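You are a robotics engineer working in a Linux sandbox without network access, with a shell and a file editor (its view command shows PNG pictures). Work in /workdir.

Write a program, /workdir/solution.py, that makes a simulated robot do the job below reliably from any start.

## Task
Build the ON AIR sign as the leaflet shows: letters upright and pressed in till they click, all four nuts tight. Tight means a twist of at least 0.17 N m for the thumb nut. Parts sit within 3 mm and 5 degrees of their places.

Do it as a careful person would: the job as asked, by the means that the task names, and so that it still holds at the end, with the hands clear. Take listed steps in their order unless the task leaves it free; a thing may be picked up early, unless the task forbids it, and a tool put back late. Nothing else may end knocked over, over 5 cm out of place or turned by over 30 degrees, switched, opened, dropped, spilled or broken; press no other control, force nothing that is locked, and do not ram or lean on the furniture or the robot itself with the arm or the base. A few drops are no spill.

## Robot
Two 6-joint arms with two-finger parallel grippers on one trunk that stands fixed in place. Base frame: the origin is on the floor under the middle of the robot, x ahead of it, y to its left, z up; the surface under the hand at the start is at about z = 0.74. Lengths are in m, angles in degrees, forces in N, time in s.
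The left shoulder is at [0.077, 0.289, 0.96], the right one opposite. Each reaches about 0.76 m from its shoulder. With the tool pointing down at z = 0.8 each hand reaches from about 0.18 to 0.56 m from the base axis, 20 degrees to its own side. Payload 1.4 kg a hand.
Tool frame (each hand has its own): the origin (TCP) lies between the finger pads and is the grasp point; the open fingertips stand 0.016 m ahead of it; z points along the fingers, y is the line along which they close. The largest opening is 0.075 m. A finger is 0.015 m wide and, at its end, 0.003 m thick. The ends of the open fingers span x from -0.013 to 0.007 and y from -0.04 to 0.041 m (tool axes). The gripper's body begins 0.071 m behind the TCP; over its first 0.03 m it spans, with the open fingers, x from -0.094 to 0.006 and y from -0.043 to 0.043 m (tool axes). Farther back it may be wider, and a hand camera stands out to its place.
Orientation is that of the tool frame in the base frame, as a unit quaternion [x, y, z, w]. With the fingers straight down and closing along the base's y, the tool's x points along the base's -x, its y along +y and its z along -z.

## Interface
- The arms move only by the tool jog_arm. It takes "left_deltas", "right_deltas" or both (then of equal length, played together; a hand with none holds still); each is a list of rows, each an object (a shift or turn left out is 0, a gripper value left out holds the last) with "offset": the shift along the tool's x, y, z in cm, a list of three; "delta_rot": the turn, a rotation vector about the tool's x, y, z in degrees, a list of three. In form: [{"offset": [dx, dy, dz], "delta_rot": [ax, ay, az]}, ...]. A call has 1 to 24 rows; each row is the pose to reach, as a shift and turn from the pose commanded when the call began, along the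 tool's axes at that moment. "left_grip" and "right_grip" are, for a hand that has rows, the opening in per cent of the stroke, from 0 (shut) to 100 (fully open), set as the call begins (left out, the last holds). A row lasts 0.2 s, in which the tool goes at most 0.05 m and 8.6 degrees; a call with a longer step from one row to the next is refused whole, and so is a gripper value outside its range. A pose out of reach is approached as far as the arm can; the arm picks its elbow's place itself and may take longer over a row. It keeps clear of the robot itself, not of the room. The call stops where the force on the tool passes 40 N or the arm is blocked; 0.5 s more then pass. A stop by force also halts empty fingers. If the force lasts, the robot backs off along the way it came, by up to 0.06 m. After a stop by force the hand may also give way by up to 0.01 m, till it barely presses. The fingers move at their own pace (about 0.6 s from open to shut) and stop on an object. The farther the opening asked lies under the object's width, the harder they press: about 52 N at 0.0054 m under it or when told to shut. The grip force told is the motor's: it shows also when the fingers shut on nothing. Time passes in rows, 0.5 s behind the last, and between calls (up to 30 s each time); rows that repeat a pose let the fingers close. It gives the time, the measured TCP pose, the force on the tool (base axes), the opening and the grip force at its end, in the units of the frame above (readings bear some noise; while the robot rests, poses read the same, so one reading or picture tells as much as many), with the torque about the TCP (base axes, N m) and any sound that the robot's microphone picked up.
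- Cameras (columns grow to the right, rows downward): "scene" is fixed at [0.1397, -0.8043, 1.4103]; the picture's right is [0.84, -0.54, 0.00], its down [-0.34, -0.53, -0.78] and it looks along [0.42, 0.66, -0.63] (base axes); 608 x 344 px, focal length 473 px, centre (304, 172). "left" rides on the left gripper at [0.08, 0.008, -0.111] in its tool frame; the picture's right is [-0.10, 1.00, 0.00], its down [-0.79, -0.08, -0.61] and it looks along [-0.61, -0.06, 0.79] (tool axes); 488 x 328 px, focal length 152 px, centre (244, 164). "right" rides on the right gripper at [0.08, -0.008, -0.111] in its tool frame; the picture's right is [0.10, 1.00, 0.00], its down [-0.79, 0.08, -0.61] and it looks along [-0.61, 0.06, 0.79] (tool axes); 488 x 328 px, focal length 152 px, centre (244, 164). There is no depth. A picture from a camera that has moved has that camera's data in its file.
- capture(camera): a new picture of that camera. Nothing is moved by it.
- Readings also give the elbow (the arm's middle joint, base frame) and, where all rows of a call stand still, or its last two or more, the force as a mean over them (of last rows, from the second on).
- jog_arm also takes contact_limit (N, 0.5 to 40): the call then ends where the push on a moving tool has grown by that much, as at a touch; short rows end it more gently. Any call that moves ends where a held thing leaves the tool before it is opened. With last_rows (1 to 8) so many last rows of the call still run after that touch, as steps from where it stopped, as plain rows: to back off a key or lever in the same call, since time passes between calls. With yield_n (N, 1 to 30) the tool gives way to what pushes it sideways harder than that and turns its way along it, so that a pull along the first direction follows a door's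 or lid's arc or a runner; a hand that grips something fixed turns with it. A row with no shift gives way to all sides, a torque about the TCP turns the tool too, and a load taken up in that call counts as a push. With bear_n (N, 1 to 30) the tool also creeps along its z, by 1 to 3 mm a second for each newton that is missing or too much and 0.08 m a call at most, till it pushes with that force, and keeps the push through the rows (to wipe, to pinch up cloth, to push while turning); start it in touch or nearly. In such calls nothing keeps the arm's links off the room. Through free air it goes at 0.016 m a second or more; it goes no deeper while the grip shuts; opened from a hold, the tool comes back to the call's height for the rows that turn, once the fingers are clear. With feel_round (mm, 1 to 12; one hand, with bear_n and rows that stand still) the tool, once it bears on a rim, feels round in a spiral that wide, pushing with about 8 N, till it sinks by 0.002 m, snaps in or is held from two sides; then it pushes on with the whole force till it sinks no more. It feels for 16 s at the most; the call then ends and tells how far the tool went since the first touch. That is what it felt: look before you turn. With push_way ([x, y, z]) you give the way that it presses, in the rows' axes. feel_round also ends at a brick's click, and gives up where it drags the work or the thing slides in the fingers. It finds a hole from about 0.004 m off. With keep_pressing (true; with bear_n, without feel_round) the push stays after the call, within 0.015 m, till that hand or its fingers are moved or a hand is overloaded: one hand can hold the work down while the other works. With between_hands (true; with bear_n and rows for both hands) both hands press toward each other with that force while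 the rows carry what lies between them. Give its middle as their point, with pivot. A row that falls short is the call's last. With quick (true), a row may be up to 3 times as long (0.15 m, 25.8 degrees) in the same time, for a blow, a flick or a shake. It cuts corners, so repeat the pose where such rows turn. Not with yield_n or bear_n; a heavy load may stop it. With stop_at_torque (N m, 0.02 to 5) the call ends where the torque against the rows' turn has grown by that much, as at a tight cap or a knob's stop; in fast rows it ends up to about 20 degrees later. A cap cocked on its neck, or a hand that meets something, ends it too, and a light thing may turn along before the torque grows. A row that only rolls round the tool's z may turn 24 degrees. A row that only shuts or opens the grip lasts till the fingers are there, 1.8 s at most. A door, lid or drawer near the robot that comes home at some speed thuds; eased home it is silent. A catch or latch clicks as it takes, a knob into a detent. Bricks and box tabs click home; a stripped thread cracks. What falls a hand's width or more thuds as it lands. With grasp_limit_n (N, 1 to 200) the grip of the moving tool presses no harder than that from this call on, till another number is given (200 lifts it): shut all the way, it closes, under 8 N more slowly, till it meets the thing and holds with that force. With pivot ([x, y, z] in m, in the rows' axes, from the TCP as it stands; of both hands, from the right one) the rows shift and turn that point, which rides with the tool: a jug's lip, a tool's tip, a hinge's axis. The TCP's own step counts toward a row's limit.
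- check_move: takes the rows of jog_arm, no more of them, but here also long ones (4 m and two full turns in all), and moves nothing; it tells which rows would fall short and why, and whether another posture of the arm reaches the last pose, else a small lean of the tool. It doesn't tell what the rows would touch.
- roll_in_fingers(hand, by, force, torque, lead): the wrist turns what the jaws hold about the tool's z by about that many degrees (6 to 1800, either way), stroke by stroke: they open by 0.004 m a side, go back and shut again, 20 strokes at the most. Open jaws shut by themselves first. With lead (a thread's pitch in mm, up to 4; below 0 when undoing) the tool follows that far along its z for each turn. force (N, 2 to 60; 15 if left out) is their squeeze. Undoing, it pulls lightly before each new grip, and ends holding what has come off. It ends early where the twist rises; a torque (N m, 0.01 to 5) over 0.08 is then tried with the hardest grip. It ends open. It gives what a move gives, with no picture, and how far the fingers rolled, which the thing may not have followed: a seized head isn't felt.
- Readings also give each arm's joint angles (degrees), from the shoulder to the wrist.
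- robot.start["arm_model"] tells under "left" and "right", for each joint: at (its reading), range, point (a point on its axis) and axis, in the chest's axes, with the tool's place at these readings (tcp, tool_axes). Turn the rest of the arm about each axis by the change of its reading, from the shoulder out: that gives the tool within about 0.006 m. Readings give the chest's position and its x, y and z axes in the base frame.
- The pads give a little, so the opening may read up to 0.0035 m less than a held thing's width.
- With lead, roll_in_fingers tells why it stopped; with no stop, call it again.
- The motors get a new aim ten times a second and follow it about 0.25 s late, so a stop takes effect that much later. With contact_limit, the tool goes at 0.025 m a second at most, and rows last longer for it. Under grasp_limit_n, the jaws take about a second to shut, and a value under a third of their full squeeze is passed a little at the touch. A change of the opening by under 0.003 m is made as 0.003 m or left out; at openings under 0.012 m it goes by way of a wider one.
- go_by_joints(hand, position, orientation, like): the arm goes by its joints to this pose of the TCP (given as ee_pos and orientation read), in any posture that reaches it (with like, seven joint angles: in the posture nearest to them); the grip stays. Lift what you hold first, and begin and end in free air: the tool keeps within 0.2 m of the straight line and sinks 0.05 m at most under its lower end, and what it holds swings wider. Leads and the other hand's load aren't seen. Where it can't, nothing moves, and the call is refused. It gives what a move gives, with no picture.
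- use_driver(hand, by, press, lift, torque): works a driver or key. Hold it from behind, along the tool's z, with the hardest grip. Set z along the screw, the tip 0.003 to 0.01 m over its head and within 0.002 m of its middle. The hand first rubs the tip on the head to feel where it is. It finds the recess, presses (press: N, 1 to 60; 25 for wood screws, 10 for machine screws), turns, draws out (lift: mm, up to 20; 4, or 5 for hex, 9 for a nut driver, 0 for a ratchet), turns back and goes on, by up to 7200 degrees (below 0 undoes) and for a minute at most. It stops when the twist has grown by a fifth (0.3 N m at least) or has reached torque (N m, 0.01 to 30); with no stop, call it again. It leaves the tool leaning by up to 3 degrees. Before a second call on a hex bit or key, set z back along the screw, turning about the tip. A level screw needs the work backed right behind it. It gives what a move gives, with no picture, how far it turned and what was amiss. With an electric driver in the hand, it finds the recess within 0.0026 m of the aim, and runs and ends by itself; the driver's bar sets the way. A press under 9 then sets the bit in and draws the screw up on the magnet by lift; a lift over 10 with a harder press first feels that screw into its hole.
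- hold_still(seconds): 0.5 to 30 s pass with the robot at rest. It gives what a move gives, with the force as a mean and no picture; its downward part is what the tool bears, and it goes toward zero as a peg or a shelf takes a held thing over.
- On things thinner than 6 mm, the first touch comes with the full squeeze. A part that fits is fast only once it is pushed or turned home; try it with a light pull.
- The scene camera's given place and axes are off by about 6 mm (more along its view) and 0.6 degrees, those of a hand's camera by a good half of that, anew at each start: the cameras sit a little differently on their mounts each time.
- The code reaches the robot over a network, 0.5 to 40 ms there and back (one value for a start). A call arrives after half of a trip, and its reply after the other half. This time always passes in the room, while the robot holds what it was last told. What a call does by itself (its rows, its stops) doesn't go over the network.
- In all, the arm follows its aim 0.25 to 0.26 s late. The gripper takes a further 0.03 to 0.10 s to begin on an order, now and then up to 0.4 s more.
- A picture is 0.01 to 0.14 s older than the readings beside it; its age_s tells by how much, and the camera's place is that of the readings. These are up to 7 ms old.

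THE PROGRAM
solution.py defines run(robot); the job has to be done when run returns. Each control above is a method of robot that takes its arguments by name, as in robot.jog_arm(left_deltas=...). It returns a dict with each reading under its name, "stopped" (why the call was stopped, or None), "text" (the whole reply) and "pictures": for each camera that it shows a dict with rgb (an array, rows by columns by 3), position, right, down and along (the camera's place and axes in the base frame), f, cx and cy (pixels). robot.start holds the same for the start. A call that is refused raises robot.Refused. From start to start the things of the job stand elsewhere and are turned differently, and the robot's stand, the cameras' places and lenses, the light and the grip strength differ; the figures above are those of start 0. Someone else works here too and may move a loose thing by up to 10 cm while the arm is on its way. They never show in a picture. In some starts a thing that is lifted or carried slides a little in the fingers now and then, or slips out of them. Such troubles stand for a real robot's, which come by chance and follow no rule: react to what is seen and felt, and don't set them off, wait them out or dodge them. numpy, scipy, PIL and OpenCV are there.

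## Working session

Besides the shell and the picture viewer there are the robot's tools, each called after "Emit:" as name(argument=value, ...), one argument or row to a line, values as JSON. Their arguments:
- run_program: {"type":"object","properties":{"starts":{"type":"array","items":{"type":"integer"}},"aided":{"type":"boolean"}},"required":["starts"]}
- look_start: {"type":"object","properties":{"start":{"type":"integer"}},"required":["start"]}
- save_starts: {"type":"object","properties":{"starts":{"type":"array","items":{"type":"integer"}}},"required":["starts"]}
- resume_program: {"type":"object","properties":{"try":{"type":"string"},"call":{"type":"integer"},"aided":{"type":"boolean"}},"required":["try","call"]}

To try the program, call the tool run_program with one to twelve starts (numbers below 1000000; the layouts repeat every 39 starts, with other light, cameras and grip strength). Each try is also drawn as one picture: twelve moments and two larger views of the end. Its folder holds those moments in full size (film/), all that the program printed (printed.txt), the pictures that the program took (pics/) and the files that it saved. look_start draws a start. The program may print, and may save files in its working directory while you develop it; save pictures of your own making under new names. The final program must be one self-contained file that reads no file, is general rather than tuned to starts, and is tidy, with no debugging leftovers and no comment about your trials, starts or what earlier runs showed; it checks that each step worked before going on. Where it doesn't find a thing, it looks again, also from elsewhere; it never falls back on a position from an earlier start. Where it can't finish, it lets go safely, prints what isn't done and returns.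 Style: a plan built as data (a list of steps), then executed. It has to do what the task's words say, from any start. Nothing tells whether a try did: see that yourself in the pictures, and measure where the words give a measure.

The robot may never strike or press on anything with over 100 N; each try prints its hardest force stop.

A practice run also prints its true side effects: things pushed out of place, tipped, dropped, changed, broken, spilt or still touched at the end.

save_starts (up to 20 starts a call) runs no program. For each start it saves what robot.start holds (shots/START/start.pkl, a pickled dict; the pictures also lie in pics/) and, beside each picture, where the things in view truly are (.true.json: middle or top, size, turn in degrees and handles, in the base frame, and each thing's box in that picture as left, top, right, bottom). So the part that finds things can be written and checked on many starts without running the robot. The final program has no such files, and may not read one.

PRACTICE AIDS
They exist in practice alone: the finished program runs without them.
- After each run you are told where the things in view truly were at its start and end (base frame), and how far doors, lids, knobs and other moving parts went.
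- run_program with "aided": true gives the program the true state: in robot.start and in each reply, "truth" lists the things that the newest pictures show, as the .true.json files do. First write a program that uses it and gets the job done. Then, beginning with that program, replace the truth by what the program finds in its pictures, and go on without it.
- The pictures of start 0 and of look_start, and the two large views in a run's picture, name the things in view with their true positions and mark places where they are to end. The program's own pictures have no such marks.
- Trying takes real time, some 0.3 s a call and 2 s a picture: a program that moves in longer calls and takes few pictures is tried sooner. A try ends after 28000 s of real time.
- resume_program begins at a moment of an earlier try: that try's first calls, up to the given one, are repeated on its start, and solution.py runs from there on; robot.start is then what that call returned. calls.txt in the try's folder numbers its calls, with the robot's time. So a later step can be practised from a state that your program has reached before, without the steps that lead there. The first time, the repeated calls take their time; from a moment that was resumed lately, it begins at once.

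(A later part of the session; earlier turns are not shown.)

```bash
cd /workdir && cat src/d_bench.py src/e_route.py
```

```text
# ---------------------------------------------------------------------------------------------
# What is known of the table, kept up to date from the pictures
# ---------------------------------------------------------------------------------------------

def shape_of(kind):
    """The corners of a box round a part."""
    if kind in RINGS:
        ring = RINGS[kind]
        return box_corners((-ring.radius, -ring.radius, 0), (ring.radius, ring.radius, ring.height))
    return COVER if kind == "cover" else TILE * (1, 1, 1.35)


def radius_of(kind):
    return RINGS[kind].radius if kind in RINGS else norm(TILE[-1, :2])


BACKDROP = box_corners((0, -1, 0), (0.3, 1, 0.5))


@dataclass(eq=False)
class Part:
    """A part, the sharpness of the view that told its pose, and how often it was seen. A fitted part's
    pose is in the case's frame."""
    kind: str
    pose: np.ndarray
    sharpness: float = 0.0
    sightings: int = 1


class Bench:
    def __init__(self, arms):
        self.calibration = Calibration(arms)
        self.case = None
        self.stand = None
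        self.cover_in_stand = True
        self.cover = None
        self.loose = []
        self.fitted = []
        self.bare = None
        self.depth = 0.0

    @property
    def letters(self):
        return [part.kind for part in self.fitted if part.kind in POCKETS]

    def fitted_at(self, kind, seat):
        return next((part for part in self.fitted if part.kind == kind and flat_gap(part.pose, seat) < 0.01), None)

    def fixtures(self, but=None):
        """Case, studs, fitted parts and stand, each as a pose and the corners of a box."""
        stud = box_corners((-STUD_RADIUS, -STUD_RADIUS, 0), (STUD_RADIUS, STUD_RADIUS, STUD_TOP))
        things = [(self.case, CASE)] + [(self.case @ shift(*xy), stud) for xy in STUDS]
        things += [(self.case @ part.pose, shape_of(part.kind)) for part in self.fitted if part is not but]
        if self.cover is not None and but != "cover":
            things.append((self.case @ self.cover, COVER))
        return things + [(self.stand, STAND)] * (self.stand is not None)

    def obstacles(self, but=None):
        things = self.fixtures(but) + [(part.pose, shape_of(part.kind)) for part in self.loose if part is not but]
        if self.cover_in_stand and self.stand is not None and but != "cover":
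            things.append((self.stand @ COVER_IN_STAND, COVER + 0.004 * np.sign(COVER)))
        return things + [(shift(self.depth + 0.04, 0, TABLE) @ turn(Y, 30), BACKDROP)]

    def room_at(self, spots, but=None):
        """How far spots on the table (x and y) lie from the nearest thing."""
        things = [carry(pose, surface_points(corners, 0.01))[:, :2] for pose, corners in self.obstacles(but)[:-1]]
        return np.minimum(spatial.KDTree(np.vstack(things)).query(spots)[0], self.depth + 0.05 - spots[..., 0])

    def see_case(self, arm, view, hiding=(), cover=None):
        """Fits the case where a view shows enough of it, and returns its pose as that view has it."""
        cover = self.case @ self.cover if cover is None and self.cover is not None else cover
        covered = cover is not None
        others = list(hiding) + [carry(self.case @ part.pose, shape_of(part.kind)) for part in self.fitted if part.kind in RINGS]
        others += [carry(cover, strip) for strip in BORDER if covered]
        doubt = self.calibration.doubt(arm, view) * 4 + spread((0.002, 0.002, 3e-4), (0.05, 0.05, 0.5))
        reaches = (12, 8, 5, 3, 2, 1.5) if doubt[:3, :3].trace() > 0.008 ** 2 else (5, 3, 2, 1.5)
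        fit = fit_case(view, self.calibration.case, doubt, self.letters, others, reaches, covered)
        if fit.seen.sum() < 24 or view.sharpness(place_of(fit.pose)) < 0.15:
            return None
        if min(fit.share(), fit.share(slice(1, None)) if fit.seen[1:].sum() >= 12 else 1) < (0.5 if covered else 0.65):
            fit = find_case(view, 0.1, self.letters) if fit.seen[1:].sum() > 24 else None
            if fit is None:
                return None
        if flat_gap(fit.pose, self.calibration.case) > 0.001 + 2 * np.sqrt(doubt[:2, :2].trace()):
            self.calibration.loosen_case(0.05, 20, fit.pose)
        pose = self.calibration.update(arm, view, fit)
        self.case = self.calibration.case
        return pose

    def see_parts(self, view, hiding=()):
        """Notes the loose parts in a view, and forgets those that it plainly does not show."""
        shapes = list(hiding) + [carry(*thing) for thing in self.fixtures()]
        clear = view.hiding(shapes)
        found = find_tiles(view, [letter for letter in POCKETS if letter not in self.letters], clear)
        tiles = found + [(part.kind, part.pose) for part in self.loose if part.kind in POCKETS and
                         part.kind not in dict(found)]
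        clear_of_tiles = view.hiding(shapes + [carry(pose, TILE) for _, pose in tiles])
        wanted = [kind for kind in RINGS if sum(part.kind == kind for part in self.fitted) < len(STUDS)]
        found += [ring for kind in wanted for ring in find_rings(view, kind, clear_of_tiles)]
        unseen = list(self.loose)
        for kind, pose in found:
            sharpness = view.sharpness(place_of(pose))
            twins = [part for part in unseen if part.kind == kind and flat_gap(part.pose, pose) < 0.016]
            if not twins:
                self.loose.append(Part(kind, pose, sharpness))
                continue
            part = min(twins, key=lambda twin: flat_gap(twin.pose, pose))
            unseen.remove(part)
            part.sightings += 1
            if sharpness > 0.7 * part.sharpness or sharpness > 0.5:
                part.pose, part.sharpness = pose, sharpness
        veiled = shapes + [carry(self.stand @ COVER_IN_STAND, COVER)] * self.cover_in_stand if self.stand is not None else shapes
        clear = view.hiding(veiled)
        for part in unseen:
            plain = view.sees(view.project(carry(part.pose, shape_of(part.kind))), clear, 8).all()
            if plain and view.sharpness(place_of(part.pose)) > min(0.4, max(0.27, part.sharpness)):
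                part.sightings = min(part.sightings - 1, 1) if view.sharpness(place_of(part.pose)) < 0.6 else 0
        self.loose = [part for part in self.loose if part.sightings > 0]
        self.depth = max([self.depth] + [part.pose[0, 3] for part in self.loose if part.sightings > 1])

    def see_stand(self, views):
        """Fits the cover in its stand, after a search if it is not where it was."""
        for search in (False, True):
            pose = find_stand(views) if search else self.stand
            if pose is None:
                continue
            covariance, agreed, seen = spread((0.012, 3e-4, 0.006), (0.2, 2, 0.1)), 0, 0
            for view in views:
                hiding = [carry(self.case, CASE), carry(pose, STAND)]
                fit = fit_cover(view, COVER, pose @ COVER_IN_STAND, covariance + spread(3e-4, 0.05), hiding, (5, 3, 2, 1.5))
                if fit.agreed.sum() >= 15 and fit.share() > 0.4:
                    stand = fit.pose @ inverse(COVER_IN_STAND)
                    pose = shift(*place_of(fit.pose)[:2], TABLE) @ turn(Z, yaw_of(stand))
                    covariance = inverse(inverse(covariance) + 0.1 * fit.information)
                    agreed += fit.agreed.sum()
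            if agreed >= 25:
                self.stand, self.depth = pose, max(self.depth, carry(pose, COVER)[:, 0].max())
                return True
        return False

    def see_table(self, views):
        """Maps where these views show bare table."""
        plans = [Plan(view, TABLE, 0.005) for view in views]
        bare = np.zeros(plans[0].seen.shape, bool)
        for plan in plans:
            rgb = plan.draw(plan.view.rgb)
            bare |= plan.seen & (rgb.min(axis=2) > 0.62) & (np.ptp(rgb, axis=2) < 0.1)
        room = ndimage.distance_transform_edt(np.pad(bare, 1))[1:-1, 1:-1] * plans[0].cell
        self.bare = plans[0].low + 4 * plans[0].cell * np.argwhere(room[::4, ::4] > 0.04)


# ---------------------------------------------------------------------------------------------
# Keeping the arms clear of things, and choosing how to hold a part
# ---------------------------------------------------------------------------------------------

def finger_balls():
    """Balls (x, y, z, radius) over a finger, with y counted outward from its gripping face."""
    balls = []
    for z, back, thickness in ((17, -4, 3), (9, -11, 3.6), (1, -18, 5), (-8, -26, 7.5), (-18, -35, 10),
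                               (-30, -47, 15), (-42, -64, 20), (-55, -87, 22)):
        for x in np.linspace(back, 6, min(int((6 - back) / 9) + 2, 8)):
            balls += [(x, y, z, 1.5 + 0.05 * (17 - z)) for y in (0, thickness)]
    return np.array(balls) / 1000


FINGER_BALLS = finger_balls()
HAND_BALLS = np.array([(x, y, z, 12) for x in (-88, -66, -44, -22, 0) for y in (-36, -12, 12, 36) for z in (-76, -94)] +
                      [(-44, 0, z, 36) for z in (-115, -140, -166)] +
                      [(10, 0, -125, 16), (35, 0, -122, 16), (58, 0, -120, 16), (85, 0, -117, 27)]) / 1000
FINGER_FACE = FINGER_BALLS[FINGER_BALLS[:, 1] == 0, :3]
FINGER_SKIM = 0.003
SLAB = (shift(), box_corners((-0.2, -0.45, 0.80), (0.165, 0.45, 0.86)))


def arm_balls(arm, joints, opening):
    """Balls over the fingers, the hand and the links at each of several postures, as centres and radii."""
    tool = arm.true_pose(joints)
    ideal, links = forward(arm.side, joints)
    shoulder, elbow, pitch, yaw = np.moveaxis(carry(tool @ inverse(ideal), links), 1, 0)
    motor = np.cross(pitch - yaw, turn(Z, -arm.side * joints[:, 0])[:, :3, 1])
    hand = np.vstack([np.c_[on_finger(FINGER_BALLS[:, :3], sign, opening), FINGER_BALLS[:, 3]] for sign in (-1, 1)] + [HAND_BALLS])
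    limbs = [yaw - 0.55 * motor] + [pitch + share * (elbow - pitch) for share in (0, 0.2, 0.4, 0.6, 0.8, 1)]
    centres = np.concatenate([carry(tool, hand[:, :3]), np.stack(limbs, axis=1)], axis=1)
    return centres, np.r_[hand[:, 3], np.full(len(limbs), 0.04)], np.linspace(shoulder, elbow, 6, axis=1)


def clearance(arm, joints, opening, obstacles, other, other_joints, load=None):
    """The least gap at each posture between the arm (with the points of its load, in the tool frame) and
    the table, the obstacles and the rest of the robot. Gaps over 0.02 m are not told apart."""
    centres, radii, upper_arm = arm_balls(arm, joints, opening)
    hand, bulky = radii < 0.04, radii > 0.015
    neighbour, sizes, _ = arm_balls(other, other_joints[None], other.opening)
    neighbour, sizes = neighbour[0, sizes > 0.01], sizes[sizes > 0.01]
    gaps = np.minimum((norm(centres[:, bulky, None] - neighbour) - radii[bulky, None] - sizes).min(axis=(1, 2)) - 0.01,
                      (norm(centres[:, bulky & hand, None] - upper_arm[:, None]).min(axis=2) - radii[bulky & hand]).min(axis=1) - 0.05)
    centres[:, radii < 0.01, 2] += FINGER_SKIM
    if load is not None:
        centres, radii = np.concatenate([centres, carry(arm.true_pose(joints), load)], axis=1), np.r_[radii, np.zeros(len(load))]
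    lowest = centres[..., 2] - radii
    gaps = np.minimum(gaps, lowest.min(axis=1) - TABLE).clip(max=0.02)
    for pose, corners in obstacles + [SLAB]:
        low, high = carry(pose, corners).min(axis=0) - 0.02, carry(pose, corners).max(axis=0) + 0.02
        rows, columns = np.nonzero((lowest < high[2]) & (centres[..., 0] + radii > low[0]) & (centres[..., 0] - radii < high[0]))
        local = carry(inverse(pose), centres[rows, columns])
        outside = np.maximum(corners[0] - local, local - corners[-1])
        np.minimum.at(gaps, rows, norm(outside.clip(0)) + outside.max(axis=1).clip(max=0) - radii[columns])
    return gaps


def surface_points(corners, spacing=0.012):
    """Points over a box."""
    axes = [np.linspace(a, b, int((b - a) / spacing) + 2) for a, b in zip(corners[0], corners[-1])]
    return np.array(list(itertools.product(*axes)))


def way_up(arm, joints, level):
    """The postures from one straight up to a level, drawn in toward the arm's foot as far as its reach demands."""
    tool = arm.true_pose(joints)
    inward = (foot_of(arm.side) - place_of(tool))[:2]
    if tool[2, 3] < level:
        for pull in np.arange(0, 0.2, 0.01):
            path = arm.line(shift(*(pull * inward / norm(inward)), level - tool[2, 3]) @ tool, tool)
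            if (strain(path[-1]) < np.inf) and joint_room(path).min() > 0:
                return np.vstack([joints, path])
    return joints[None]


def route(arm, goal, gaps_at):
    """The lowest clear way to a posture: up, across and down. None if there is none."""
    best, best_margin = None, -0.008
    for level in TABLE + np.array([0.045, 0.065, 0.085, 0.11, 0.135, 0.16, 0.19, 0.22]):
        up, down = way_up(arm, arm.joints, level), way_up(arm, goal, level)[::-1]
        across = np.linspace(up[-1], down[0], 2 + int(np.abs(down[0] - up[-1]).max() / 1.5))
        path = np.vstack([up, across, down])
        places = place_of(forward(arm.side, path)[0])
        gaps, gone = gaps_at(path), np.r_[0, np.cumsum(norm(np.diff(places, axis=0)))]
        wanted = np.minimum(gaps[0] + 0.2 * (gone - 0.04).clip(0), gaps[-1] + 0.2 * (gone[-1] - gone - 0.04).clip(0))
        margin = (gaps - (wanted - 0.002).clip(max=0.016)).min()
        if margin > best_margin + 0.001:
            best, best_margin = np.vstack([up[2::2], up[-1], down[0], down[::-2][::-1]]), margin
        if margin >= 0:
            break
    return best


@dataclass(frozen=True, eq=False)
class Hold:
    """A way to hold a part: the tool's pose in the part's frame, the part's width between the fingers,
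    the tool's pitch, and the height of the fingertips above the part's foot."""
    pose: np.ndarray
    width: float
    pitch: float
    lift: float


def holds_of(kind):
    lift = {"sleeve": 0.006, "nut": 0.0035}.get(kind, 0.0075)
    sides = [(0, 2 * RINGS[kind].radius)] if kind in RINGS else [(0, 0.052), (180, 0.052), (90, 0.042), (270, 0.042)]
    holds = []
    for (yaw, width), pitch in itertools.product(sides, (0, -5, 5, -10, 10, -17, 17, -25, 25, -33, 33, -40, 40, -47, 47)):
        pose = turn(Z, yaw) @ turn(Y, -pitch) @ DOWN @ shift(z=-0.011)
        holds.append(Hold(shift(z=lift - carry(pose, FINGER_FACE)[:, 2].min()) @ pose, width, pitch, lift))
    return holds


def presses():
    """Tool poses that put the lowest point of the shut fingertips at the origin."""
    heading, tilt, roll = np.array(list(itertools.product(range(-90, 91, 10), range(0, 66, 7), range(-135, 136, 15)))).T
    poses = (turn(Z, heading) @ turn(Y, -tilt) @ turn(Z, roll) @ DOWN)[(tilt > 0) | (heading == 0)]
    tips = carry(poses, FINGER_FACE[:5])
    weights = special.softmax(-tips[..., 2:] / 0.001, axis=1)
    poses[:, :3, 3] = -(tips * weights).sum(axis=1)
    return poses


PRESSES = presses()


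def twins_of(kind):
    """The turns that leave a part looking the same."""
    return turn(Z, np.arange(0, 360, 15 if kind in RINGS else 180 if kind in SAME_UPSIDE_DOWN else 360))


def strain(joints):
    """How awkward postures are; infinite where they cannot be taken."""
    room = joint_room(joints)
    cost = np.clip(10 - room, 0, 10) * 0.3 + np.clip(45 - joints[..., 2], 0, 30) * 0.1 + np.abs(joints[..., 5]) / 200
    return np.where(room > 2, cost, np.inf)
```

```bash
cd /workdir && cat src/f_hands.py
```

```text
# ---------------------------------------------------------------------------------------------
# Looking round, travelling, picking up and putting down
# ---------------------------------------------------------------------------------------------

# Where the left tool goes to look round, as x, y, z, yaw and outward tilt. The first is its place of rest.
LOOKOUTS = [(0.28, 0.42, 0.93, 0, 0), (0.46, 0.44, 0.92, 30, 10), (0.58, 0.32, 0.92, -10, 30),
            (0.52, 0.10, 0.93, -20, 20), (0.40, 0.10, 0.92, -90, 0), (0.36, 0.08, 0.93, 0, 5)]
PICK_ROOM, RELEASE_ROOM = 0.018, 0.005
HOVER = 0.04
GRIP_FORCE, TOUCH_FORCE, DRAG_FORCE = 35, 2.2, 4.5
GIVE_PER_NEWTON = 0.00011
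NUDGES = (0, 0, 0, 0.001, -0.001, 0.001, -0.001, 0.002, -0.002, 0.003, -0.003)


def lookout_pose(arm, x, y, z, yaw, tilt):
    return shift(x, arm.side * y, z) @ turn(Z, arm.side * yaw) @ turn(Y, -tilt) @ DOWN


def lookout(arm, *place):
    return arm.joints_for(lookout_pose(arm, *place))


@dataclass(eq=False)
class Load:
    """A part in the fingers, and its pose in the tool frame."""
    kind: str
    pose: np.ndarray
    width: float


class Hands:
    def __init__(self, robot):
        self.robot = robot
        self.arms = [Arm(robot, name) for name in SIDES]
        self.bench = Bench(self.arms)

    def other(self, arm):
        return self.arms[1 - self.arms.index(arm)]

    def survey(self):
        """Looks round with both hands, calibrates the arms on the case and finds everything."""
        bench, views = self.bench, {}
        for arm in self.arms:
            arm.follow([lookout(arm, *LOOKOUTS[0])], opening=STROKE)
        for arm in self.arms:
            views[arm] = []
            for place in LOOKOUTS:
                arm.follow([lookout(arm, *place)])
                views[arm].append(arm.picture())
            arm.learn_mount(views[arm])
            fits = [(find_case(arm.aim_view(view), 1), view) for view in views[arm][3:]]
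            if not any(fit for fit, _ in fits):
                raise Setback("the case is not to be seen")
            fit, first = max((pair for pair in fits if pair[0]), key=lambda pair: pair[0].agreed.sum())
            if bench.case is None:
                bench.calibration.loosen_case(0, 0, fit.pose)
            bench.calibration.update(arm, first, fit)
            bench.case = bench.calibration.case
            for view in views[arm][::-1]:
                if view is not first:
                    bench.see_case(arm, arm.aim_view(view))
            case = bench.case @ turn(Z, 180 * (bench.case[1, 0] * arm.side < 0))
            for reach, yaw, tilt in ((0.04, -60, 10), (0.12, 50, 10), (0.08, 0, 5)):
                x, y, _ = carry(case, (reach, 0, 0))
                for back in np.arange(0, 0.2, 0.02):
                    joints = lookout(arm, x + 0.02 - back, y * arm.side, 0.885, yaw, tilt + 100 * back)
                    if strain(joints) < 3:
                        arm.follow([joints])
                        views[arm].append(arm.picture())
                        bench.see_case(arm, views[arm][-1])
                        break
            arm.follow([lookout(arm, *LOOKOUTS[0])])
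        views = [arm.aim_view(view) for arm in self.arms for view in views[arm]]
        bench.see_stand(views)
        bench.see_table(views)
        for view in views:
            bench.see_parts(view)

    def look_round(self):
        """Looks at the case, the stand and the loose parts afresh from all the lookouts."""
        views = []
        for arm in self.arms:
            for place in LOOKOUTS:
                self.travel(arm, lookout(arm, *place))
                views.append((arm, self.look(arm)[0]))
            self.rest(arm)
        views = [arm.aim_view(view) for arm, view in views]
        if self.bench.cover_in_stand:
            self.bench.see_stand(views)
        for view in views:
            self.bench.see_parts(view)

    def withdraw(self):
        """Sets down what the hands still hold, and takes them to rest, the upper one first."""
        for arm in sorted(self.arms, key=lambda arm: -arm.tool[2, 3]):
            if arm.load and not arm.holds_load():
                arm.load = None
            if arm.load and arm.load.kind != "cover":
                self.set_aside(arm)
            if not arm.load:
                self.rest(arm)

    def recover(self):
        self.withdraw()
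        if not any(arm.load for arm in self.arms):
            self.look_round()

    def set_aside(self, arm):
        """Puts the held part down on the nearest free spot."""
        load, spots = arm.load, self.bench.bare[self.bench.room_at(self.bench.bare) > 0.045]
        hold = min(holds_of(load.kind), key=lambda hold: np.abs((hold.pose @ load.pose)[:3, :3] - np.eye(3)).sum())
        for spot in spots[np.argsort(norm(spots - arm.tool[:2, 3]))]:
            cost, pose = self.grasp_costs(arm, shift(*spot, TABLE) @ turn(Z, yaw_of(arm.tool @ load.pose)), load.kind, [hold], PICK_ROOM)
            if cost[0] < 3:
                return self.put_down(arm, pose[0])
        raise Setback(f"there is no room to put the {load.kind} down")

    def gaps(self, arm, joints, opening, but=None):
        """The clearance of an empty hand at some postures, once the other arm has gone to rest."""
        other = self.other(arm)
        return clearance(arm, joints, opening, self.bench.obstacles(but), other, lookout(other, *LOOKOUTS[0]))

    def gaps_now(self, arm, joints):
        """The clearance at some postures with both hands as they are."""
        other = self.other(arm)
        points = arm.load and carry(arm.load.pose, surface_points(shape_of(arm.load.kind)))
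        held = [(other.tool @ other.load.pose, shape_of(other.load.kind))] if other.load else []
        return clearance(arm, joints, arm.opening, self.bench.obstacles() + held, other, other.joints, points)

    def travel(self, arm, goal, opening=None):
        """Takes an arm to a posture by a clear way. The other one goes to rest first, unless it holds something."""
        if not self.other(arm).load:
            self.rest(self.other(arm))
        if opening is not None and opening < arm.opening - 0.002:
            arm.grip(opening)
        self.go(arm, goal)
        if opening is not None and opening > arm.opening + 0.002:
            arm.grip(opening)

    def go(self, arm, goal):
        path = route(arm, goal, lambda joints: self.gaps_now(arm, joints))
        if path is None:
            raise Setback("no clear way")
        if not arm.follow(path):
            raise Setback("the arm was stopped on its way")

    def rest(self, arm):
        goal = lookout(arm, *LOOKOUTS[0])
        if np.abs(arm.joints - goal).max() > 5:
            self.go(arm, goal)

    def viewpoint(self, arm, points):
        """The posture from which an arm's camera shows most of some points, and how well (0 if not at all)."""
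        x, y = points[:, :2].mean(axis=0)
        places = itertools.product(x + np.array([-0.12, -0.06, 0, 0.06]), y * arm.side + np.array([-0.05, 0.03, 0.11, 0.19, 0.27]),
                                   (0.86, 0.9, 0.94), range(-90, 91, 30), (0, 15, 30))
        joints = arm.joints_for(np.array([lookout_pose(arm, *place) for place in places]))
        joints = joints[strain(joints) < 2]
        if not len(joints):
            return None, 0.0
        cameras = arm.true_pose(joints) @ arm.mount
        local = carry(inverse(cameras), points)
        across, down = np.moveaxis(local[..., :2] / np.maximum(local[..., 2:], 1e-3), -1, 0)
        shown = (np.abs(across) < 1.4) & (down > -0.95) & (down < np.where(np.abs(across) > 0.75, 0.35, -0.2))
        quality = shown * np.minimum((place_of(cameras)[:, None] - points)[..., 2] / norm(local) ** 2, 6) / 6
        balls, radii, _ = arm_balls(self.other(arm), self.other(arm).joints[None], self.other(arm).opening)
        best = None, 0.0
        for index in np.argsort(-quality.mean(axis=1)):
            if quality[index].mean() <= best[1]:
                break
            rays = points - place_of(cameras[index])
            offsets = balls[0, radii > 0.004] - place_of(cameras[index])
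            shares = np.clip(offsets @ rays.T / norm(rays) ** 2, 0, 1)
            free = (norm(offsets[:, None] - shares[..., None] * rays) > radii[radii > 0.004, None] + 0.005).all(axis=0)
            if (quality[index] * free).mean() > best[1] and self.gaps_now(arm, joints[index, None])[0] > 0.018:
                best = joints[index], (quality[index] * free).mean()
        return best

    def grasp_costs(self, arm, pose, kind, holds, room, but=None):
        """For each hold, the cost of taking it on a part at a pose, and the part's best twin pose for it."""
        twins = pose @ twins_of(kind)
        tools = twins[None] @ np.array([hold.pose for hold in holds])[:, None]
        joints = arm.joints_for(tools)
        costs = strain(joints) + 0.5 * np.minimum(strain(arm.joints_for(shift(z=0.03) @ tools)), 6)
        for width in {hold.width for hold in holds}:
            chosen = np.isfinite(costs) & np.array([hold.width == width for hold in holds])[:, None]
            if chosen.any():
                gaps = self.gaps(arm, joints[chosen], width + room, but)
                costs[chosen] += np.where(gaps > 0.001, 2000 * (0.005 - gaps).clip(0), np.inf)
        return costs.min(axis=1), twins[costs.argmin(axis=1)]

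    def hover(self, arm, tool, height=HOVER):
        return way_up(arm, arm.joints_for(tool), tool[2, 3] + height)[-1]

    def look(self, arm):
        """Takes a picture, measures the held part and the case in it, and returns it with the case's pose."""
        view = arm.picture()
        if arm.load:
            self.gauge(arm, view)
        case = self.bench.see_case(arm, view, self.hiding(arm, view))
        return view, self.bench.case if case is None else case

    @staticmethod
    def hiding(arm, view):
        return [carry(view.tool @ arm.load.pose, shape_of(arm.load.kind))] if arm.load else []

    def gauge(self, arm, view):
        """Measures where the held part sits in the fingers."""
        load = arm.load
        if not arm.holds_load():
            raise Setback(f"the {load.kind} is not in the fingers")
        start, closing = view.tool @ load.pose, np.abs(load.pose[1, :3]) > 0.7
        sigma = np.where(closing, 0.0005, (0.002, 0.002, 0.0002))
        if load.kind in RINGS:
            fit = fit_ring(view, load.kind, start, sigma, view.gripper, -0.001)
        else:
            fit = fit_tile(view, load.kind, start, spread(sigma, np.where(closing, 1, 0.5)), body=False)
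        if fit is not None:
            load.pose = inverse(view.tool) @ fit.pose
        return fit

    def touch_down(self, arm, tool):
        """Goes down to a tool pose, and on until something bears the tool."""
        for depth in (0.004, 0.008, 0.012):
            arm.glide(shift(z=-depth) @ tool, rest=2)
            if arm.force[2] > TOUCH_FORCE:
                return
        raise Setback("nothing was felt where the table should be")

    def find(self, arm, part, tool_for, opening):
        """Hovers over a part until a picture shows it where it was thought to be; returns that picture."""
        for _ in range(4):
            self.travel(arm, self.hover(arm, tool_for()), opening)
            before, sightings = part.pose, part.sightings
            view = self.look(arm)[0]
            self.bench.see_parts(view)
            if part.sightings <= sightings:
                break
            if flat_gap(before, part.pose) < 0.008:
                return view
        raise Setback(f"the {part.kind} is not where it was")

    def pick(self, arm, part, hold):
        """Takes a loose part up from the table."""
        def twin_for():
            cost, twin = self.grasp_costs(arm, part.pose, part.kind, [hold], PICK_ROOM, part)
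            if not np.isfinite(cost[0]):
                raise Setback(f"the {part.kind} cannot be taken so")
            return twin[0]

        view = self.find(arm, part, lambda: twin_for() @ hold.pose, hold.width + PICK_ROOM)
        twins = part.pose @ twins_of(part.kind)
        if part.kind in RINGS:
            twins = shift(*place_of(part.pose)) @ turn(Z, [yaw_of(arm.tool @ inverse(hold.pose))])
        pose = twins[np.argmax(twins[:, :2, 0] @ (arm.tool @ inverse(hold.pose))[:2, 0])]
        tool = pose @ hold.pose
        arm.follow(way_up(arm, arm.joints_for(tool), tool[2, 3] + HOVER)[::-1])
        self.touch_down(arm, shift(z=-hold.lift) @ tool)
        rise = carry(arm.tool, FINGER_FACE)[:, 2].min() + GIVE_PER_NEWTON * arm.force[2] - TABLE
        if rise > 0.008:
            raise Setback(f"a finger came down on something beside the {part.kind}")
        top = carry(pose, (0, 0, shape_of(part.kind)[-1, 2]))
        sight = top - place_of(view.camera)
        pose = shift(*(sight * rise / sight[2])) @ pose
        tool = pose @ hold.pose
        if not arm.alight(tool, (0.003, 0.0015)):
            raise Setback("the arm does not come to its place")
        arm.grip(0, GRIP_FORCE)
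        self.bench.loose.remove(part)
        arm.load = Load(part.kind, frame(inverse(hold.pose)[:3, :3], place_of(inverse(arm.tool) @ pose) * (1, 0, 1)), hold.width)
        self.look(arm)

    def release(self, arm, room=RELEASE_ROOM):
        """Opens the fingers and lifts them clear."""
        arm.grip(arm.load.width + room)
        arm.load = None
        arm.follow(way_up(arm, arm.joints, arm.tool[2, 3] + 0.03))

    def put_down(self, arm, pose):
        """Sets the held part on the table."""
        self.travel(arm, self.hover(arm, pose @ inverse(arm.load.pose), 0.02))
        self.look(arm)
        tool = pose @ inverse(arm.load.pose)
        arm.glide(shift(z=0.004) @ tool)
        self.touch_down(arm, tool)
        lying = arm.tool @ arm.load.pose
        arm.glide(arm.tool)
        part = Part(arm.load.kind, shift(*place_of(lying)[:2], TABLE) @ turn(Z, yaw_of(lying)))
        self.bench.loose.append(part)
        self.release(arm, PICK_ROOM)
        return part

    def lower(self, arm, seat, lip):
        """Pecks with the held part until it has gone past the lip above its seat. Returns the seat's pose."""
        self.travel(arm, self.hover(arm, self.bench.case @ shift(z=lip) @ seat @ inverse(arm.load.pose), 0.018))
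        misses = 0
        for _ in range(24):
            place = self.look(arm)[1] @ seat
            goal = shift(z=lip) @ place @ inverse(arm.load.pose)
            goal = shift(*goal[:2, 0] * NUDGES[misses]) @ goal
            for height in (0.011, 0.004):
                arm.glide(shift(z=height) @ goal)
            errors = carry(arm.tool @ arm.load.pose, SMALL_PART) - carry(goal @ arm.load.pose, SMALL_PART)
            if norm(errors[:, :2]).max() < 0.0016:
                arm.glide(shift(z=-0.006) @ goal, rest=2)
                above = (arm.tool - goal)[2, 3] + GIVE_PER_NEWTON * arm.force[2]
                if above < -0.002:
                    return place
                misses += 1
                if misses == len(NUDGES):
                    break
            arm.follow(way_up(arm, arm.joints_for(goal), goal[2, 3] + 0.018)[-1:])
        raise Setback(f"the {arm.load.kind} does not go onto its place")

    def direct_ways(self, part, place, holds):
        """The cheapest way for each arm to take a part to a place, as (cost, arm, hold, the place's twin)."""
        ways = []
        for arm in self.arms:
            costs, twins = self.grasp_costs(arm, place, part.kind, holds, RELEASE_ROOM, part)
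            costs = costs + [abs(hold.pitch) / 10 for hold in holds]
            useful = np.flatnonzero(np.isfinite(costs))
            if len(useful):
                costs = costs[useful] + self.grasp_costs(arm, part.pose, part.kind, [holds[i] for i in useful], PICK_ROOM, part)[0]
                best = useful[costs.argmin()]
                ways.append((costs.min(), arm, holds[best], twins[best]))
        return min(ways, key=lambda way: way[0], default=(np.inf, None, None, None))

    def relay_way(self, part, place, holds):
        """The cheapest way to take a part to a free spot from which an arm can take it on to a place."""
        spots = self.bench.bare[self.bench.room_at(self.bench.bare, part) > 0.045]
        giver, taker = (min(self.arms, key=lambda arm: norm((place_of(pose) - foot_of(arm.side))[:2])) for pose in (part.pose, place))
        reaches = np.array([norm(spots - foot_of(arm.side)[:2]) for arm in (giver, taker)])
        effort = (30 * (reaches - 0.43).clip(0) + 30 * (0.25 - reaches).clip(0)).sum(axis=0) + norm(spots - part.pose[:2, 3]) + norm(spots - place[:2, 3])
        ways = []
        for _ in range(6):
            spot = spots[effort.argmin()]
            effort = effort + 100 * (norm(spots - spot) < 0.05)
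            for yaw in (0,) if part.kind in RINGS else range(0, 360, 45):
                pose = shift(*spot, TABLE) @ turn(Z, yaw)
                cost, *way = self.direct_ways(part, pose, holds_of(part.kind))
                if np.isfinite(cost):
                    before, part.pose = part.pose, pose
                    ways.append((cost + min(self.direct_ways(part, place, holds)[0], 50), *way))
                    part.pose = before
            if any(way[0] < 8 for way in ways):
                break
        return min(ways, key=lambda way: way[0], default=(np.inf, None, None, None))

    def drag_way(self, part):
        """How to drag a part under the fingertips toward a spot where it can be pinched: the arm, the tool's
        pose from the pressed point, and the part's shift. None if there is no way."""
        top = carry(part.pose, (0, 0, shape_of(part.kind)[-1, 2] - 0.002 * (part.kind in POCKETS)))
        shifts = circle(1, 0, 16)[:, None] * np.arange(0, 0.23, 0.015)[:, None]
        room = self.bench.room_at((top + shifts)[..., :2], part) - radius_of(part.kind)
        free = np.logical_and.accumulate(room >= min(room[0, 0], 0.006), axis=1)
        ways = {}
        for arm in self.arms:
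            costs = self.press_costs(arm, shift(*top) @ PRESSES, part) + np.degrees(np.arccos(-PRESSES[:, 2, 2])) / 30
            usable = np.argsort(costs)[:min(np.isfinite(costs).sum(), 120)]
            for index in usable[::len(usable) // 15 + 1]:
                along_way = np.full(free.shape, np.inf)
                along_way[free] = self.press_costs(arm, np.array([shift(*(top + by)) for by in shifts[free]]) @ PRESSES[index], part)
                along_way = np.maximum.accumulate(along_way, axis=1) + costs[index] + 30 * norm(shifts)
                for spot in map(tuple, np.argwhere(np.isfinite(along_way) & (norm(shifts) > 0.02))):
                    if along_way[spot] < ways.get(spot, (np.inf,))[0]:
                        ways[spot] = along_way[spot], arm, PRESSES[index], shifts[spot]
        ways = [way[1:] for way in sorted(ways.values(), key=lambda way: way[0])]
        for arm, press, by in ways:
            if self.grasp_costs(arm, shift(*by) @ part.pose, part.kind, holds_of(part.kind), PICK_ROOM + 0.012, part)[0].min() < 3:
                return arm, press, by
        return min(ways, key=lambda way: norm(top + way[2] - foot_of(way[0].side)), default=None)

    def press_costs(self, arm, tools, part):
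        joints = arm.joints_for(tools)
        costs = strain(joints)
        reached = np.isfinite(costs)
        if reached.any():
            gaps = self.gaps(arm, joints[reached], 0, part)
            costs[reached] += np.where(gaps > 0.003, 400 * (0.012 - gaps).clip(0), np.inf)
        return costs

    def drag(self, part, arm, press, by):
        """Presses the shut fingertips on a part and draws it along the table."""
        point = shift(z=shape_of(part.kind)[-1, 2]) @ shift(*(-0.005 * by / norm(by) * (part.kind in RINGS))) @ press
        self.find(arm, part, lambda: shift(*place_of(part.pose)) @ point, 0.0)
        tool = shift(*place_of(part.pose)) @ point
        arm.alight(shift(z=0.005) @ tool, (0.0015 if part.kind in RINGS else 0.004, 0.003))
        self.touch_down(arm, tool)
        depth = arm.tool[2, 3] - tool[2, 3] + GIVE_PER_NEWTON * arm.force[2] - 0.003
        for share in np.linspace(0, 1, int(norm(by) / 0.02) + 2)[1:]:
            arm.glide(shift(*(share * by[:2]), depth) @ tool, rest=2)
            depth += np.clip((arm.force[2] - DRAG_FORCE) / 2500, -0.002, 0.002)
        part.pose, part.sharpness = shift(*by) @ part.pose, 0.0
        arm.follow(way_up(arm, arm.joints, arm.tool[2, 3] + HOVER))
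        self.bench.see_parts(self.look(arm)[0])

    def fetch(self, kind, seat, holds):
        """Picks a part of a kind up so that it can go onto a seat. Returns the arm and the seat's twin for it."""
        for _ in range(6):
            place = self.bench.case @ seat
            parts = sorted((part for part in self.bench.loose if part.kind == kind), key=lambda part: flat_gap(part.pose, place))
            if not parts:
                raise Setback(f"no {kind} is to be seen")
            (cost, arm, hold, twin), part = min(((self.direct_ways(part, place, holds), part) for part in parts), key=lambda pair: pair[0][0])
            for other in parts if cost > 9 else ():
                relay_cost, *relay = self.relay_way(other, place, holds)
                if relay_cost + 4 < cost:
                    self.pick(relay[0], other, relay[1])
                    self.put_down(relay[0], relay[2])
                    break
            else:
                if not np.isfinite(cost):
                    way = self.drag_way(part)
                    if way is None:
                        raise Setback(f"no {kind} can be reached")
                    self.drag(part, *way)
                    continue
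                twin = inverse(self.bench.case) @ twin
                self.pick(arm, part, hold)
                return arm, twin
        raise Setback(f"the {kind} cannot be brought to its place")
```

```bash
cd /workdir && cat src/g_cover.py src/h_steps.py src/i_nuts.py src/z_plan.py
```

```text
# ---------------------------------------------------------------------------------------------
# The cover: pinched by its top edge, leant on the far studs, let down on a finger, nudged home
# ---------------------------------------------------------------------------------------------

COVER_BITE = 0.025
COVER_OPENING = 0.036
COVER_ON_STUDS = STUD_TOP + COVER_THICKNESS / 2
COVER_RIM = along(COVER[[1, 3, 7, 5, 1]], 0.02)[0]
HOLES = np.array([(x, y, -COVER_THICKNESS / 2) for x, y in STUDS])
LEANS, TILTS = np.array([0, 4, 8, 12, 16, 20, 25]), np.array([8, 12, 16, 20, 24, 28, 32])


def cover_holds():
    """Tool poses on the cover's top edge that keep the hand's body off it, and how much each strains the pinch."""
    poses, costs = [], []
    for x, slant, flip in itertools.product(np.arange(-0.12, 0.121, 0.02), range(-80, 81, 10), (0, 180)):
        pose = turn(Z, slant) @ turn(X, -90) @ turn(Z, flip)
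        pose = shift(x, COVER[0, 1] + COVER_BITE - carry(pose, FINGER_FACE)[:, 1].max()) @ pose
        balls = carry(pose, HAND_BALLS[:, :3])
        if (norm((np.abs(balls) - COVER[-1]).clip(0)) - HAND_BALLS[:, 3]).min() > 0.004 and pose[1, 3] > COVER[0, 1] - 0.002:
            poses.append(pose)
            costs.append((x / 0.04) ** 2 + abs(slant) / 40)
    return np.array(poses), np.array(costs)


def facing(pose):
    """A pose, or its twin, with the y axis pointing away from the robot."""
    return pose @ turn(Z, 180 * (pose[0, 1] < 0))


def tipped_cover(stand, lean):
    """The cover's pose (or poses) when its stand is tipped toward the robot."""
    return facing(stand) @ shift(y=STAND[0, 1]) @ turn(X, lean) @ shift(y=-STAND[0, 1]) @ COVER_IN_STAND


def leaning_cover(case, tilt):
    """The cover's pose (or poses) with its far holes over the far studs and its near edge raised."""
    far = STUDS[0][1]
    return facing(case) @ shift(0, far, STUD_TOP) @ turn(X, -tilt) @ shift(0, -far, COVER_THICKNESS / 2)


def letting_down(case, hold, tilt, steeper):
    """The tool's poses when, with open jaws, the lower finger has let the cover down flat, has sunk from
    under it, and has been drawn out while turning `steeper`."""
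    flat, near = leaning_cover(case, 0), np.array([0, COVER[0, 1], COVER[0, 2]])
    edge = flat @ shift(*near) @ turn(X, -tilt)
    opened = shift(z=(STROKE - COVER_THICKNESS) / 2) @ shift(*-near) @ hold
    tip = shift(z=-0.008) @ edge @ shift(y=COVER_BITE)
    out = shift(*(-(COVER_BITE * np.cos(np.radians(tilt)) + 0.007) * flat[:3, 1])) @ tip @ turn(X, -steeper)
    return edge @ opened, shift(z=-0.008) @ edge @ opened, out @ shift(y=-COVER_BITE) @ opened


def cover_costs(hands, arm, tools, opening):
    """How awkward and how tight tool poses at the cover are."""
    joints = arm.joints_for(tools)
    costs = strain(joints)
    reached = np.isfinite(costs)
    if reached.any():
        gaps = hands.gaps(arm, joints[reached], opening, "cover")
        costs[reached] += np.where(gaps > 0.001, 200 * (0.012 - gaps).clip(0), np.inf)
    return costs


def laying_ways(hands, arm, holds):
    """For each hold, the cost of laying the cover with it, the tilt and how much steeper the hand leaves."""
    case, steepers = hands.bench.case, np.array([0, 12, 24, 36])
    lean = cover_costs(hands, arm, leaning_cover(case, TILTS)[:, None] @ holds, COVER_THICKNESS) + (TILTS[:, None] / 16) ** 3
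    costs = np.full((len(TILTS), len(steepers), len(holds)), np.inf)
    for index, tilt in enumerate(TILTS):
        useful = np.isfinite(lean[index])
        if useful.any():
            ways = np.array([letting_down(case, holds[useful], tilt, steeper) for steeper in steepers])
            sunk, out = (cover_costs(hands, arm, tools, STROKE) for tools in (ways[0, 1], ways[:, 2]))
            costs[index][:, useful] = lean[index, useful] + 0.5 * (sunk + out) + steepers[:, None] / 24
    tilt, steeper = np.unravel_index(costs.reshape(-1, len(holds)).argmin(axis=0), costs.shape[:2])
    return costs.min(axis=(0, 1)), TILTS[tilt], steepers[steeper]


def taking_way(hands):
    """The arm that takes the cover, its hold, and how far it has to tip the stand to reach."""
    (holds, hold_costs), ways = cover_holds(), []
    for arm in hands.arms:
        pinched = tipped_cover(hands.bench.stand, LEANS)[:, None] @ holds
        met = pinched.copy()
        met[..., :3, 3] = place_of(pinched[0])
        take = cover_costs(hands, arm, met, COVER_OPENING) + (LEANS[:, None] / 6) ** 1.5
        take += 0.5 * strain(arm.joints_for(shift(-0.006, 0, 0.025) @ met))
        useful = np.flatnonzero(np.isfinite(take.min(axis=0)))
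        if len(useful):
            costs = take.min(axis=0)[useful] + hold_costs[useful] + laying_ways(hands, arm, holds[useful])[0]
            best = useful[costs.argmin()]
            ways.append((costs.min(), arm, holds[best], LEANS[take[:, best].argmin()]))
    cost, *way = min(ways, key=lambda way: way[0], default=[np.inf])
    if not np.isfinite(cost):
        raise Setback("the cover cannot be reached")
    return way


def watch(hands, points, arms):
    """Sends that one of these arms to look at some points which will see them best, and returns it."""
    (joints, quality), arm = max(((hands.viewpoint(arm, points), arm) for arm in arms), key=lambda pair: pair[0][1])
    if not quality:
        raise Setback("there is no place to look from")
    hands.go(arm, joints)
    return arm


def see_cover(hands, arm, expected):
    """The pose of the cover, over the case or on it, in the case's frame. `expected` is in that frame too."""
    view, other = arm.picture(), hands.other(arm)
    hand = [carry(other.tool, shape) for shape in [on_finger(FINGER, sign, other.opening) for sign in (-1, 1)] + [GRIPPER_BODY]]
    fits = []
    for x, y in itertools.product((0, -0.012, 0.012, -0.024, 0.024), (0, -0.012, 0.012)):
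        start = hands.bench.case @ expected @ shift(x, y)
        fits.append(fit_cover(view, PANE, start, spread(0.008, (5, 2, 3)), hand, (8, 5, 3, 2, 1.5)))
        if fits[0].share() > 0.85:
            break
    fit = max(fits, key=lambda fit: fit.agreed.sum())
    if fit.agreed.sum() < 35 or fit.share() < 0.6:
        raise Setback("the cover is not seen where it should be")
    seen = inverse(view.tool) @ fit.pose
    case = hands.bench.see_case(arm, view, hand, fit.pose)
    return inverse(hands.bench.case if case is None else case) @ view.tool @ seen


def take_cover(hands):
    """Pinches the cover by its top edge and draws it out of its stand."""
    bench = hands.bench
    arm, hold, lean = taking_way(hands)
    pinched = tipped_cover(bench.stand, lean) @ hold
    met = frame(pinched[:3, :3], place_of(tipped_cover(bench.stand, 0) @ hold))
    above = way_up(arm, arm.joints_for(met), met[2, 3] + 0.04)
    hands.travel(arm, above[-1], COVER_OPENING)
    before = bench.stand
    if not bench.see_stand([watch(hands, carry(before @ COVER_IN_STAND, COVER_RIM), [hands.other(arm)]).picture()]):
        raise Setback("the cover is not where it was")
    if flat_gap(before, bench.stand) > 0.008:
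        raise Setback("the cover has been moved")
    hands.rest(hands.other(arm))
    arm.follow(above[::-1])
    arm.follow(arm.line(pinched), opening=0, rest=3, grasp_limit_n=200)
    if not 0.001 < arm.opening < 0.008:
        raise Setback("the cover is not in the fingers")
    arm.load, bench.cover_in_stand = Load("cover", inverse(hold), COVER_THICKNESS), False
    arm.follow(way_up(arm, arm.joints, arm.tool[2, 3] + 0.035))
    return arm


def lay_cover(hands, arm):
    """Leans the held cover on the far studs, opens the jaws to let it down, and draws the lower finger out."""
    bench, watcher = hands.bench, hands.other(arm)

    def way():
        hold = inverse(arm.load.pose)
        cost, tilt, steeper = (value[0] for value in laying_ways(hands, arm, hold[None]))
        if not np.isfinite(cost):
            raise Setback("the cover cannot be laid so")
        return leaning_cover(bench.case, tilt) @ hold, letting_down(bench.case, hold, tilt, steeper)

    hands.travel(arm, arm.joints_for(shift(z=0.022) @ way()[0]))
    watch(hands, carry(arm.tool @ arm.load.pose, COVER_RIM), [watcher])
    for height, tolerance in ((0.012, 0.004), (0.005, 0.0015)):
        cover = see_cover(hands, watcher, inverse(bench.case) @ arm.tool @ arm.load.pose)
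        arm.load.pose = inverse(arm.tool) @ bench.case @ cover
        leaning, (flat, sunk, out) = way()
        arm.alight(shift(z=height) @ leaning, (tolerance, 0.004), carry(arm.load.pose, HOLES))
    hands.rest(watcher)
    arm.glide(shift(z=-0.002) @ leaning)
    for share, pose in zip((1 / 3, 2 / 3, 1), between(leaning, flat, 3)):
        arm.glide(pose, opening=COVER_THICKNESS + share * (STROKE - COVER_THICKNESS))
    arm.load, bench.cover = None, shift(z=COVER_ON_STUDS)
    arm.glide(sunk)
    arm.glide(out)
    arm.follow(way_up(arm, arm.joints, arm.tool[2, 3] + 0.05))


def hole_errors(cover):
    """For a cover's pose in the case's frame, the way from each hole to its seat on a stud."""
    return HOLES * (1, 1, 0) + (0, 0, COVER_SEAT) - carry(cover, HOLES)


def nudge_cover(hands, holes, way, beyond):
    """Pushes the cover's edge with the side of the fingertips, one way along an axis of the case, until
    some of its holes have dropped or gone a little beyond their studs."""
    bench, depth = hands.bench, 0.008
    edge = carry(bench.case @ bench.cover, np.where(way, -way * COVER[-1], HOLES[holes].mean(axis=0) * (0.9, 0.9, -1)))
    ahead = bench.case[:3, :3] @ way
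    tips = carry(PRESSES, np.vstack([on_finger(FINGER_BALLS[:, :3], sign, 0) for sign in (-1, 1)]))
    tools = PRESSES.copy()
    tools[:, :3, 3] += edge - (0, 0, depth) - np.outer(np.where(tips[..., 2] < depth + 0.002, tips @ ahead, -1).max(axis=1) + 0.009, ahead)
    costs = [hands.press_costs(arm, tools, None) + np.degrees(np.arccos(-PRESSES[:, 2, 2])) / 15 for arm in hands.arms]
    side, index = np.unravel_index(np.argmin(costs), np.shape(costs))
    if not np.isfinite(np.min(costs)):
        raise Setback("the cover's edge cannot be reached")
    arm, tool = hands.arms[side], tools[index]
    hands.travel(arm, hands.hover(arm, tool, 0.03), 0.0)
    watcher = watch(hands, carry(bench.case @ bench.cover, COVER_RIM), [hands.other(arm)])
    arm.glide(tool)
    arm.glide(shift(*(0.004 * ahead)) @ tool)
    per_metre = (arm.joints_for(shift(*(0.01 * ahead)) @ tool) - arm.joints_for(tool)) / 0.01
    for _ in range(16):
        bench.cover = see_cover(hands, watcher, bench.cover)
        errors = hole_errors(bench.cover)[holes].mean(axis=0)
        left = errors @ way + beyond
        if left < 0.0004 or errors[2] > -0.005 or place_of(arm.tool - tool) @ ahead > 0.035:
            break
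        arm.send([arm.joints + arm.lead + per_metre * np.clip(0.6 * left, 0.001, 0.005)])
    arm.glide(shift(*(-0.004 * ahead)) @ arm.tool)
    arm.follow(way_up(arm, arm.joints, tool[2, 3] + 0.03))
    bench.cover = see_cover(hands, watcher, bench.cover)
    hands.rest(watcher)


def seat_cover(hands):
    """Nudges the cover wherever it still lies on a stud, until its holes have dropped over all four."""
    bench = hands.bench
    for arm in hands.arms:
        hands.rest(arm)
    bench.cover = see_cover(hands, watch(hands, carry(bench.case @ bench.cover, COVER_RIM), hands.arms), bench.cover)
    for _ in range(14):
        errors = hole_errors(bench.cover)
        if np.abs(errors).max() < 0.004:
            return
        raised = errors[:, 2] < errors[:, 2].min() + 0.006
        ends = [raised & (side * HOLES[:, 0] > 0) for side in (-1, 1)]
        choices = [(raised, X)] + [(end, Y) for end in ends if end.any()]
        holes, axis = max(choices, key=lambda choice: abs(errors[choice[0], choice[1]].mean()))
        error = errors[holes, axis].mean()
        nudge_cover(hands, holes, np.sign(error) * np.eye(3)[axis], 0.001 * (abs(error) < 0.001))
    raise Setback("the cover does not drop over the studs")


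def fit_cover_on_studs(hands):
    """Brings the cover from wherever it is to its seat on the sleeves."""
    if hands.bench.cover_in_stand:
        take_cover(hands)
    for arm in hands.arms:
        if arm.load:
            lay_cover(hands, arm)
    seat_cover(hands)


# ---------------------------------------------------------------------------------------------
# The steps of the leaflet
# ---------------------------------------------------------------------------------------------

def fit_letter(hands, letter):
    """Sets a tile into its pocket and presses it until it clicks."""
    arm, seat = hands.fetch(letter, shift(POCKETS[letter], 0, POCKET_FLOOR), holds_of(letter))
    place = hands.lower(arm, seat, CASE_TOP - POCKET_FLOOR)
    start, clicked = arm.joints, False
    for force in (10, 15, 20, 25, 30, 35, 40):
        arm.send([start + arm.give_under(np.array([0, 0, -force]), place_of(place))], rest=2)
        clicked = "snap" in arm.reply["text"] or "click" in arm.reply["text"]
        if clicked or arm.reply["stopped"]:
            break
    arm.send([start])
    hands.release(arm)
    if not clicked:
        raise Setback(f"the {letter} has not clicked")
    hands.bench.fitted.append(Part(letter, seat))


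def fit_sleeve(hands, stud):
    """Slides a sleeve down a stud."""
    arm, seat = hands.fetch("sleeve", shift(*STUDS[stud], CASE_TOP), holds_of("sleeve"))
    place = hands.lower(arm, seat, STUD_TOP - CASE_TOP)
    arm.glide(shift(z=place[2, 3] + 0.002 - (arm.tool @ arm.load.pose)[2, 3]) @ arm.tool)
    hands.release(arm)
    hands.bench.fitted.append(Part("sleeve", seat))


# ---------------------------------------------------------------------------------------------
# The thumb nuts: set on a stud's plain tip, run down stroke by stroke, then twisted tight
# ---------------------------------------------------------------------------------------------

STROKE_STEP = 7.2
TURNING_OPENING = 2 * RINGS["nut"].radius + 0.012
FREE_TURN = 360 * (THREAD_START - NUT_SEAT) / THREAD_PITCH
RUNNING_GRIP = 20
SNUG, TIGHT = 0.12, 0.28


def turning_way(hands, nut):
    """The arm that can best turn a nut on its stud, and its tool's poses along one stroke in the case's frame."""
    yaws, ways = np.arange(180, -180, -STROKE_STEP), []
    for arm, hold in itertools.product(hands.arms, holds_of("nut")):
        tools = nut.pose @ shift(z=-hold.lift) @ turn(Z, yaws) @ hold.pose
        joints = arm.joints_for(hands.bench.case @ tools)
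        costs = strain(joints)
        reached = np.isfinite(costs)
        if reached.any():
            costs[reached] += np.where(hands.gaps(arm, joints[reached], TURNING_OPENING, nut) > 0.002, 0, np.inf)
        for steps in range(4, 21, 2):
            spans = (np.arange(len(yaws))[:, None] + np.arange(steps + 1)) % len(yaws)
            worst = costs[spans].max(axis=1)
            ways.append((worst.min() + len(yaws) / steps + abs(hold.pitch) / 5, arm, tools[spans[worst.argmin()]]))
    cost, *way = min(ways, key=lambda way: way[0])
    if not np.isfinite(cost):
        raise Setback("the nut cannot be turned where it is")
    return way


def turn_stroke(arm, tools, twists, by_feel):
    """Turns the gripped nut along a stroke, by feel in short steps if it may seat, and notes the twists
    on it. Returns the number of steps that were made."""
    path, made = arm.joints_for(shift(z=-0.0007) @ tools[1:]), 0
    while made < len(path) and (not made or twists[-1] < TIGHT):
        ahead = path[made:made + (len(path) if not by_feel else 2 if max(twists) < SNUG else 1)]
        if not arm.follow(ahead, rest=1 + by_feel):
            raise Setback("the fingers were stopped while turning the nut")
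        made += len(ahead)
        twists.append(arm.twist)
    return made


def tighten_nut(hands, nut, free_turn):
    """Turns a nut, after `free_turn` degrees by feel, until it has twice borne the twist that makes it tight."""
    arm, stroke = turning_way(hands, nut)
    hands.travel(arm, hands.hover(arm, hands.bench.case @ stroke[0], 0.025), TURNING_OPENING)
    tools, turned, twists, firm = hands.look(arm)[1] @ stroke, 0.0, [0.0], 0
    arm.glide(tools[0])
    while turned < 1.5 * FREE_TURN:
        if (arm.miss(tools[0]) > 0.003).any() and not arm.alight(tools[0], (0.002, 0.002)):
            raise Setback("the fingers do not come round the nut")
        by_feel = turned + STROKE_STEP * len(tools) > free_turn or max(twists) > SNUG
        arm.grip(0, 200 if by_feel else RUNNING_GRIP)
        if abs(arm.opening - 2 * RINGS["nut"].radius) > 0.005:
            hands.bench.fitted.remove(nut)
            raise Setback("there is no nut between the fingers")
        made = turn_stroke(arm, tools, twists, by_feel)
        turned += STROKE_STEP * made
        firm = firm + 1 if twists[-1] >= TIGHT else 0
        arm.grip(TURNING_OPENING)
        if firm == 2:
            return arm.follow(way_up(arm, arm.joints, arm.tool[2, 3] + 0.03))
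        arm.follow(arm.joints_for(tools[made - 1::-1]))
    raise Setback("the nut does not get tight")


def fit_nut(hands, stud):
    """Sets a nut on a stud, unless one is there already, and tightens it."""
    seat = shift(*STUDS[stud], THREAD_START)
    nut, free_turn = hands.bench.fitted_at("nut", seat), 0.0
    if nut is None:
        arm, seat = hands.fetch("nut", seat, holds_of("nut"))
        hands.lower(arm, seat, STUD_TOP - THREAD_START)
        hands.release(arm)
        nut, free_turn = Part("nut", seat), 0.95 * FREE_TURN
        hands.bench.fitted.append(nut)
    tighten_nut(hands, nut, free_turn)


# ---------------------------------------------------------------------------------------------
# The plan, in the order of the leaflet
# ---------------------------------------------------------------------------------------------

@dataclass(frozen=True)
class Step:
    title: str
    action: object
    arguments: tuple = ()


PLAN = ([Step("find the case and the parts", Hands.survey)] +
        [Step(f"press in the letter {letter}", fit_letter, (letter,)) for letter in POCKETS] +
        [Step(f"put a sleeve on stud {stud + 1}", fit_sleeve, (stud,)) for stud in range(len(STUDS))] +
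        [Step("lay the cover over the studs", fit_cover_on_studs)] +
        [Step(f"tighten a nut on stud {stud + 1}", fit_nut, (stud,)) for stud in range(len(STUDS))])
TRIES = 5


def carry_out(hands, step):
    """Tries a step, and after each setback frees the hands and looks round again. Tells whether it was done."""
    for attempt in range(TRIES):
        try:
            if attempt:
                hands.recover()
            step.action(hands, *step.arguments)
            return True
        except (Setback, hands.robot.Refused) as setback:
            print(f"Setback ({step.title}): {setback}")
    return False


def run(robot):
    hands, left = Hands(robot), list(PLAN)
    while left and carry_out(hands, left[0]):
        left.pop(0)
    try:
        hands.withdraw()
    except (Setback, robot.Refused) as setback:
        print(f"The hands are not back at rest: {setback}")
    print("Not done: " + "; ".join(step.title for step in left) if left else "The sign is built.")
```

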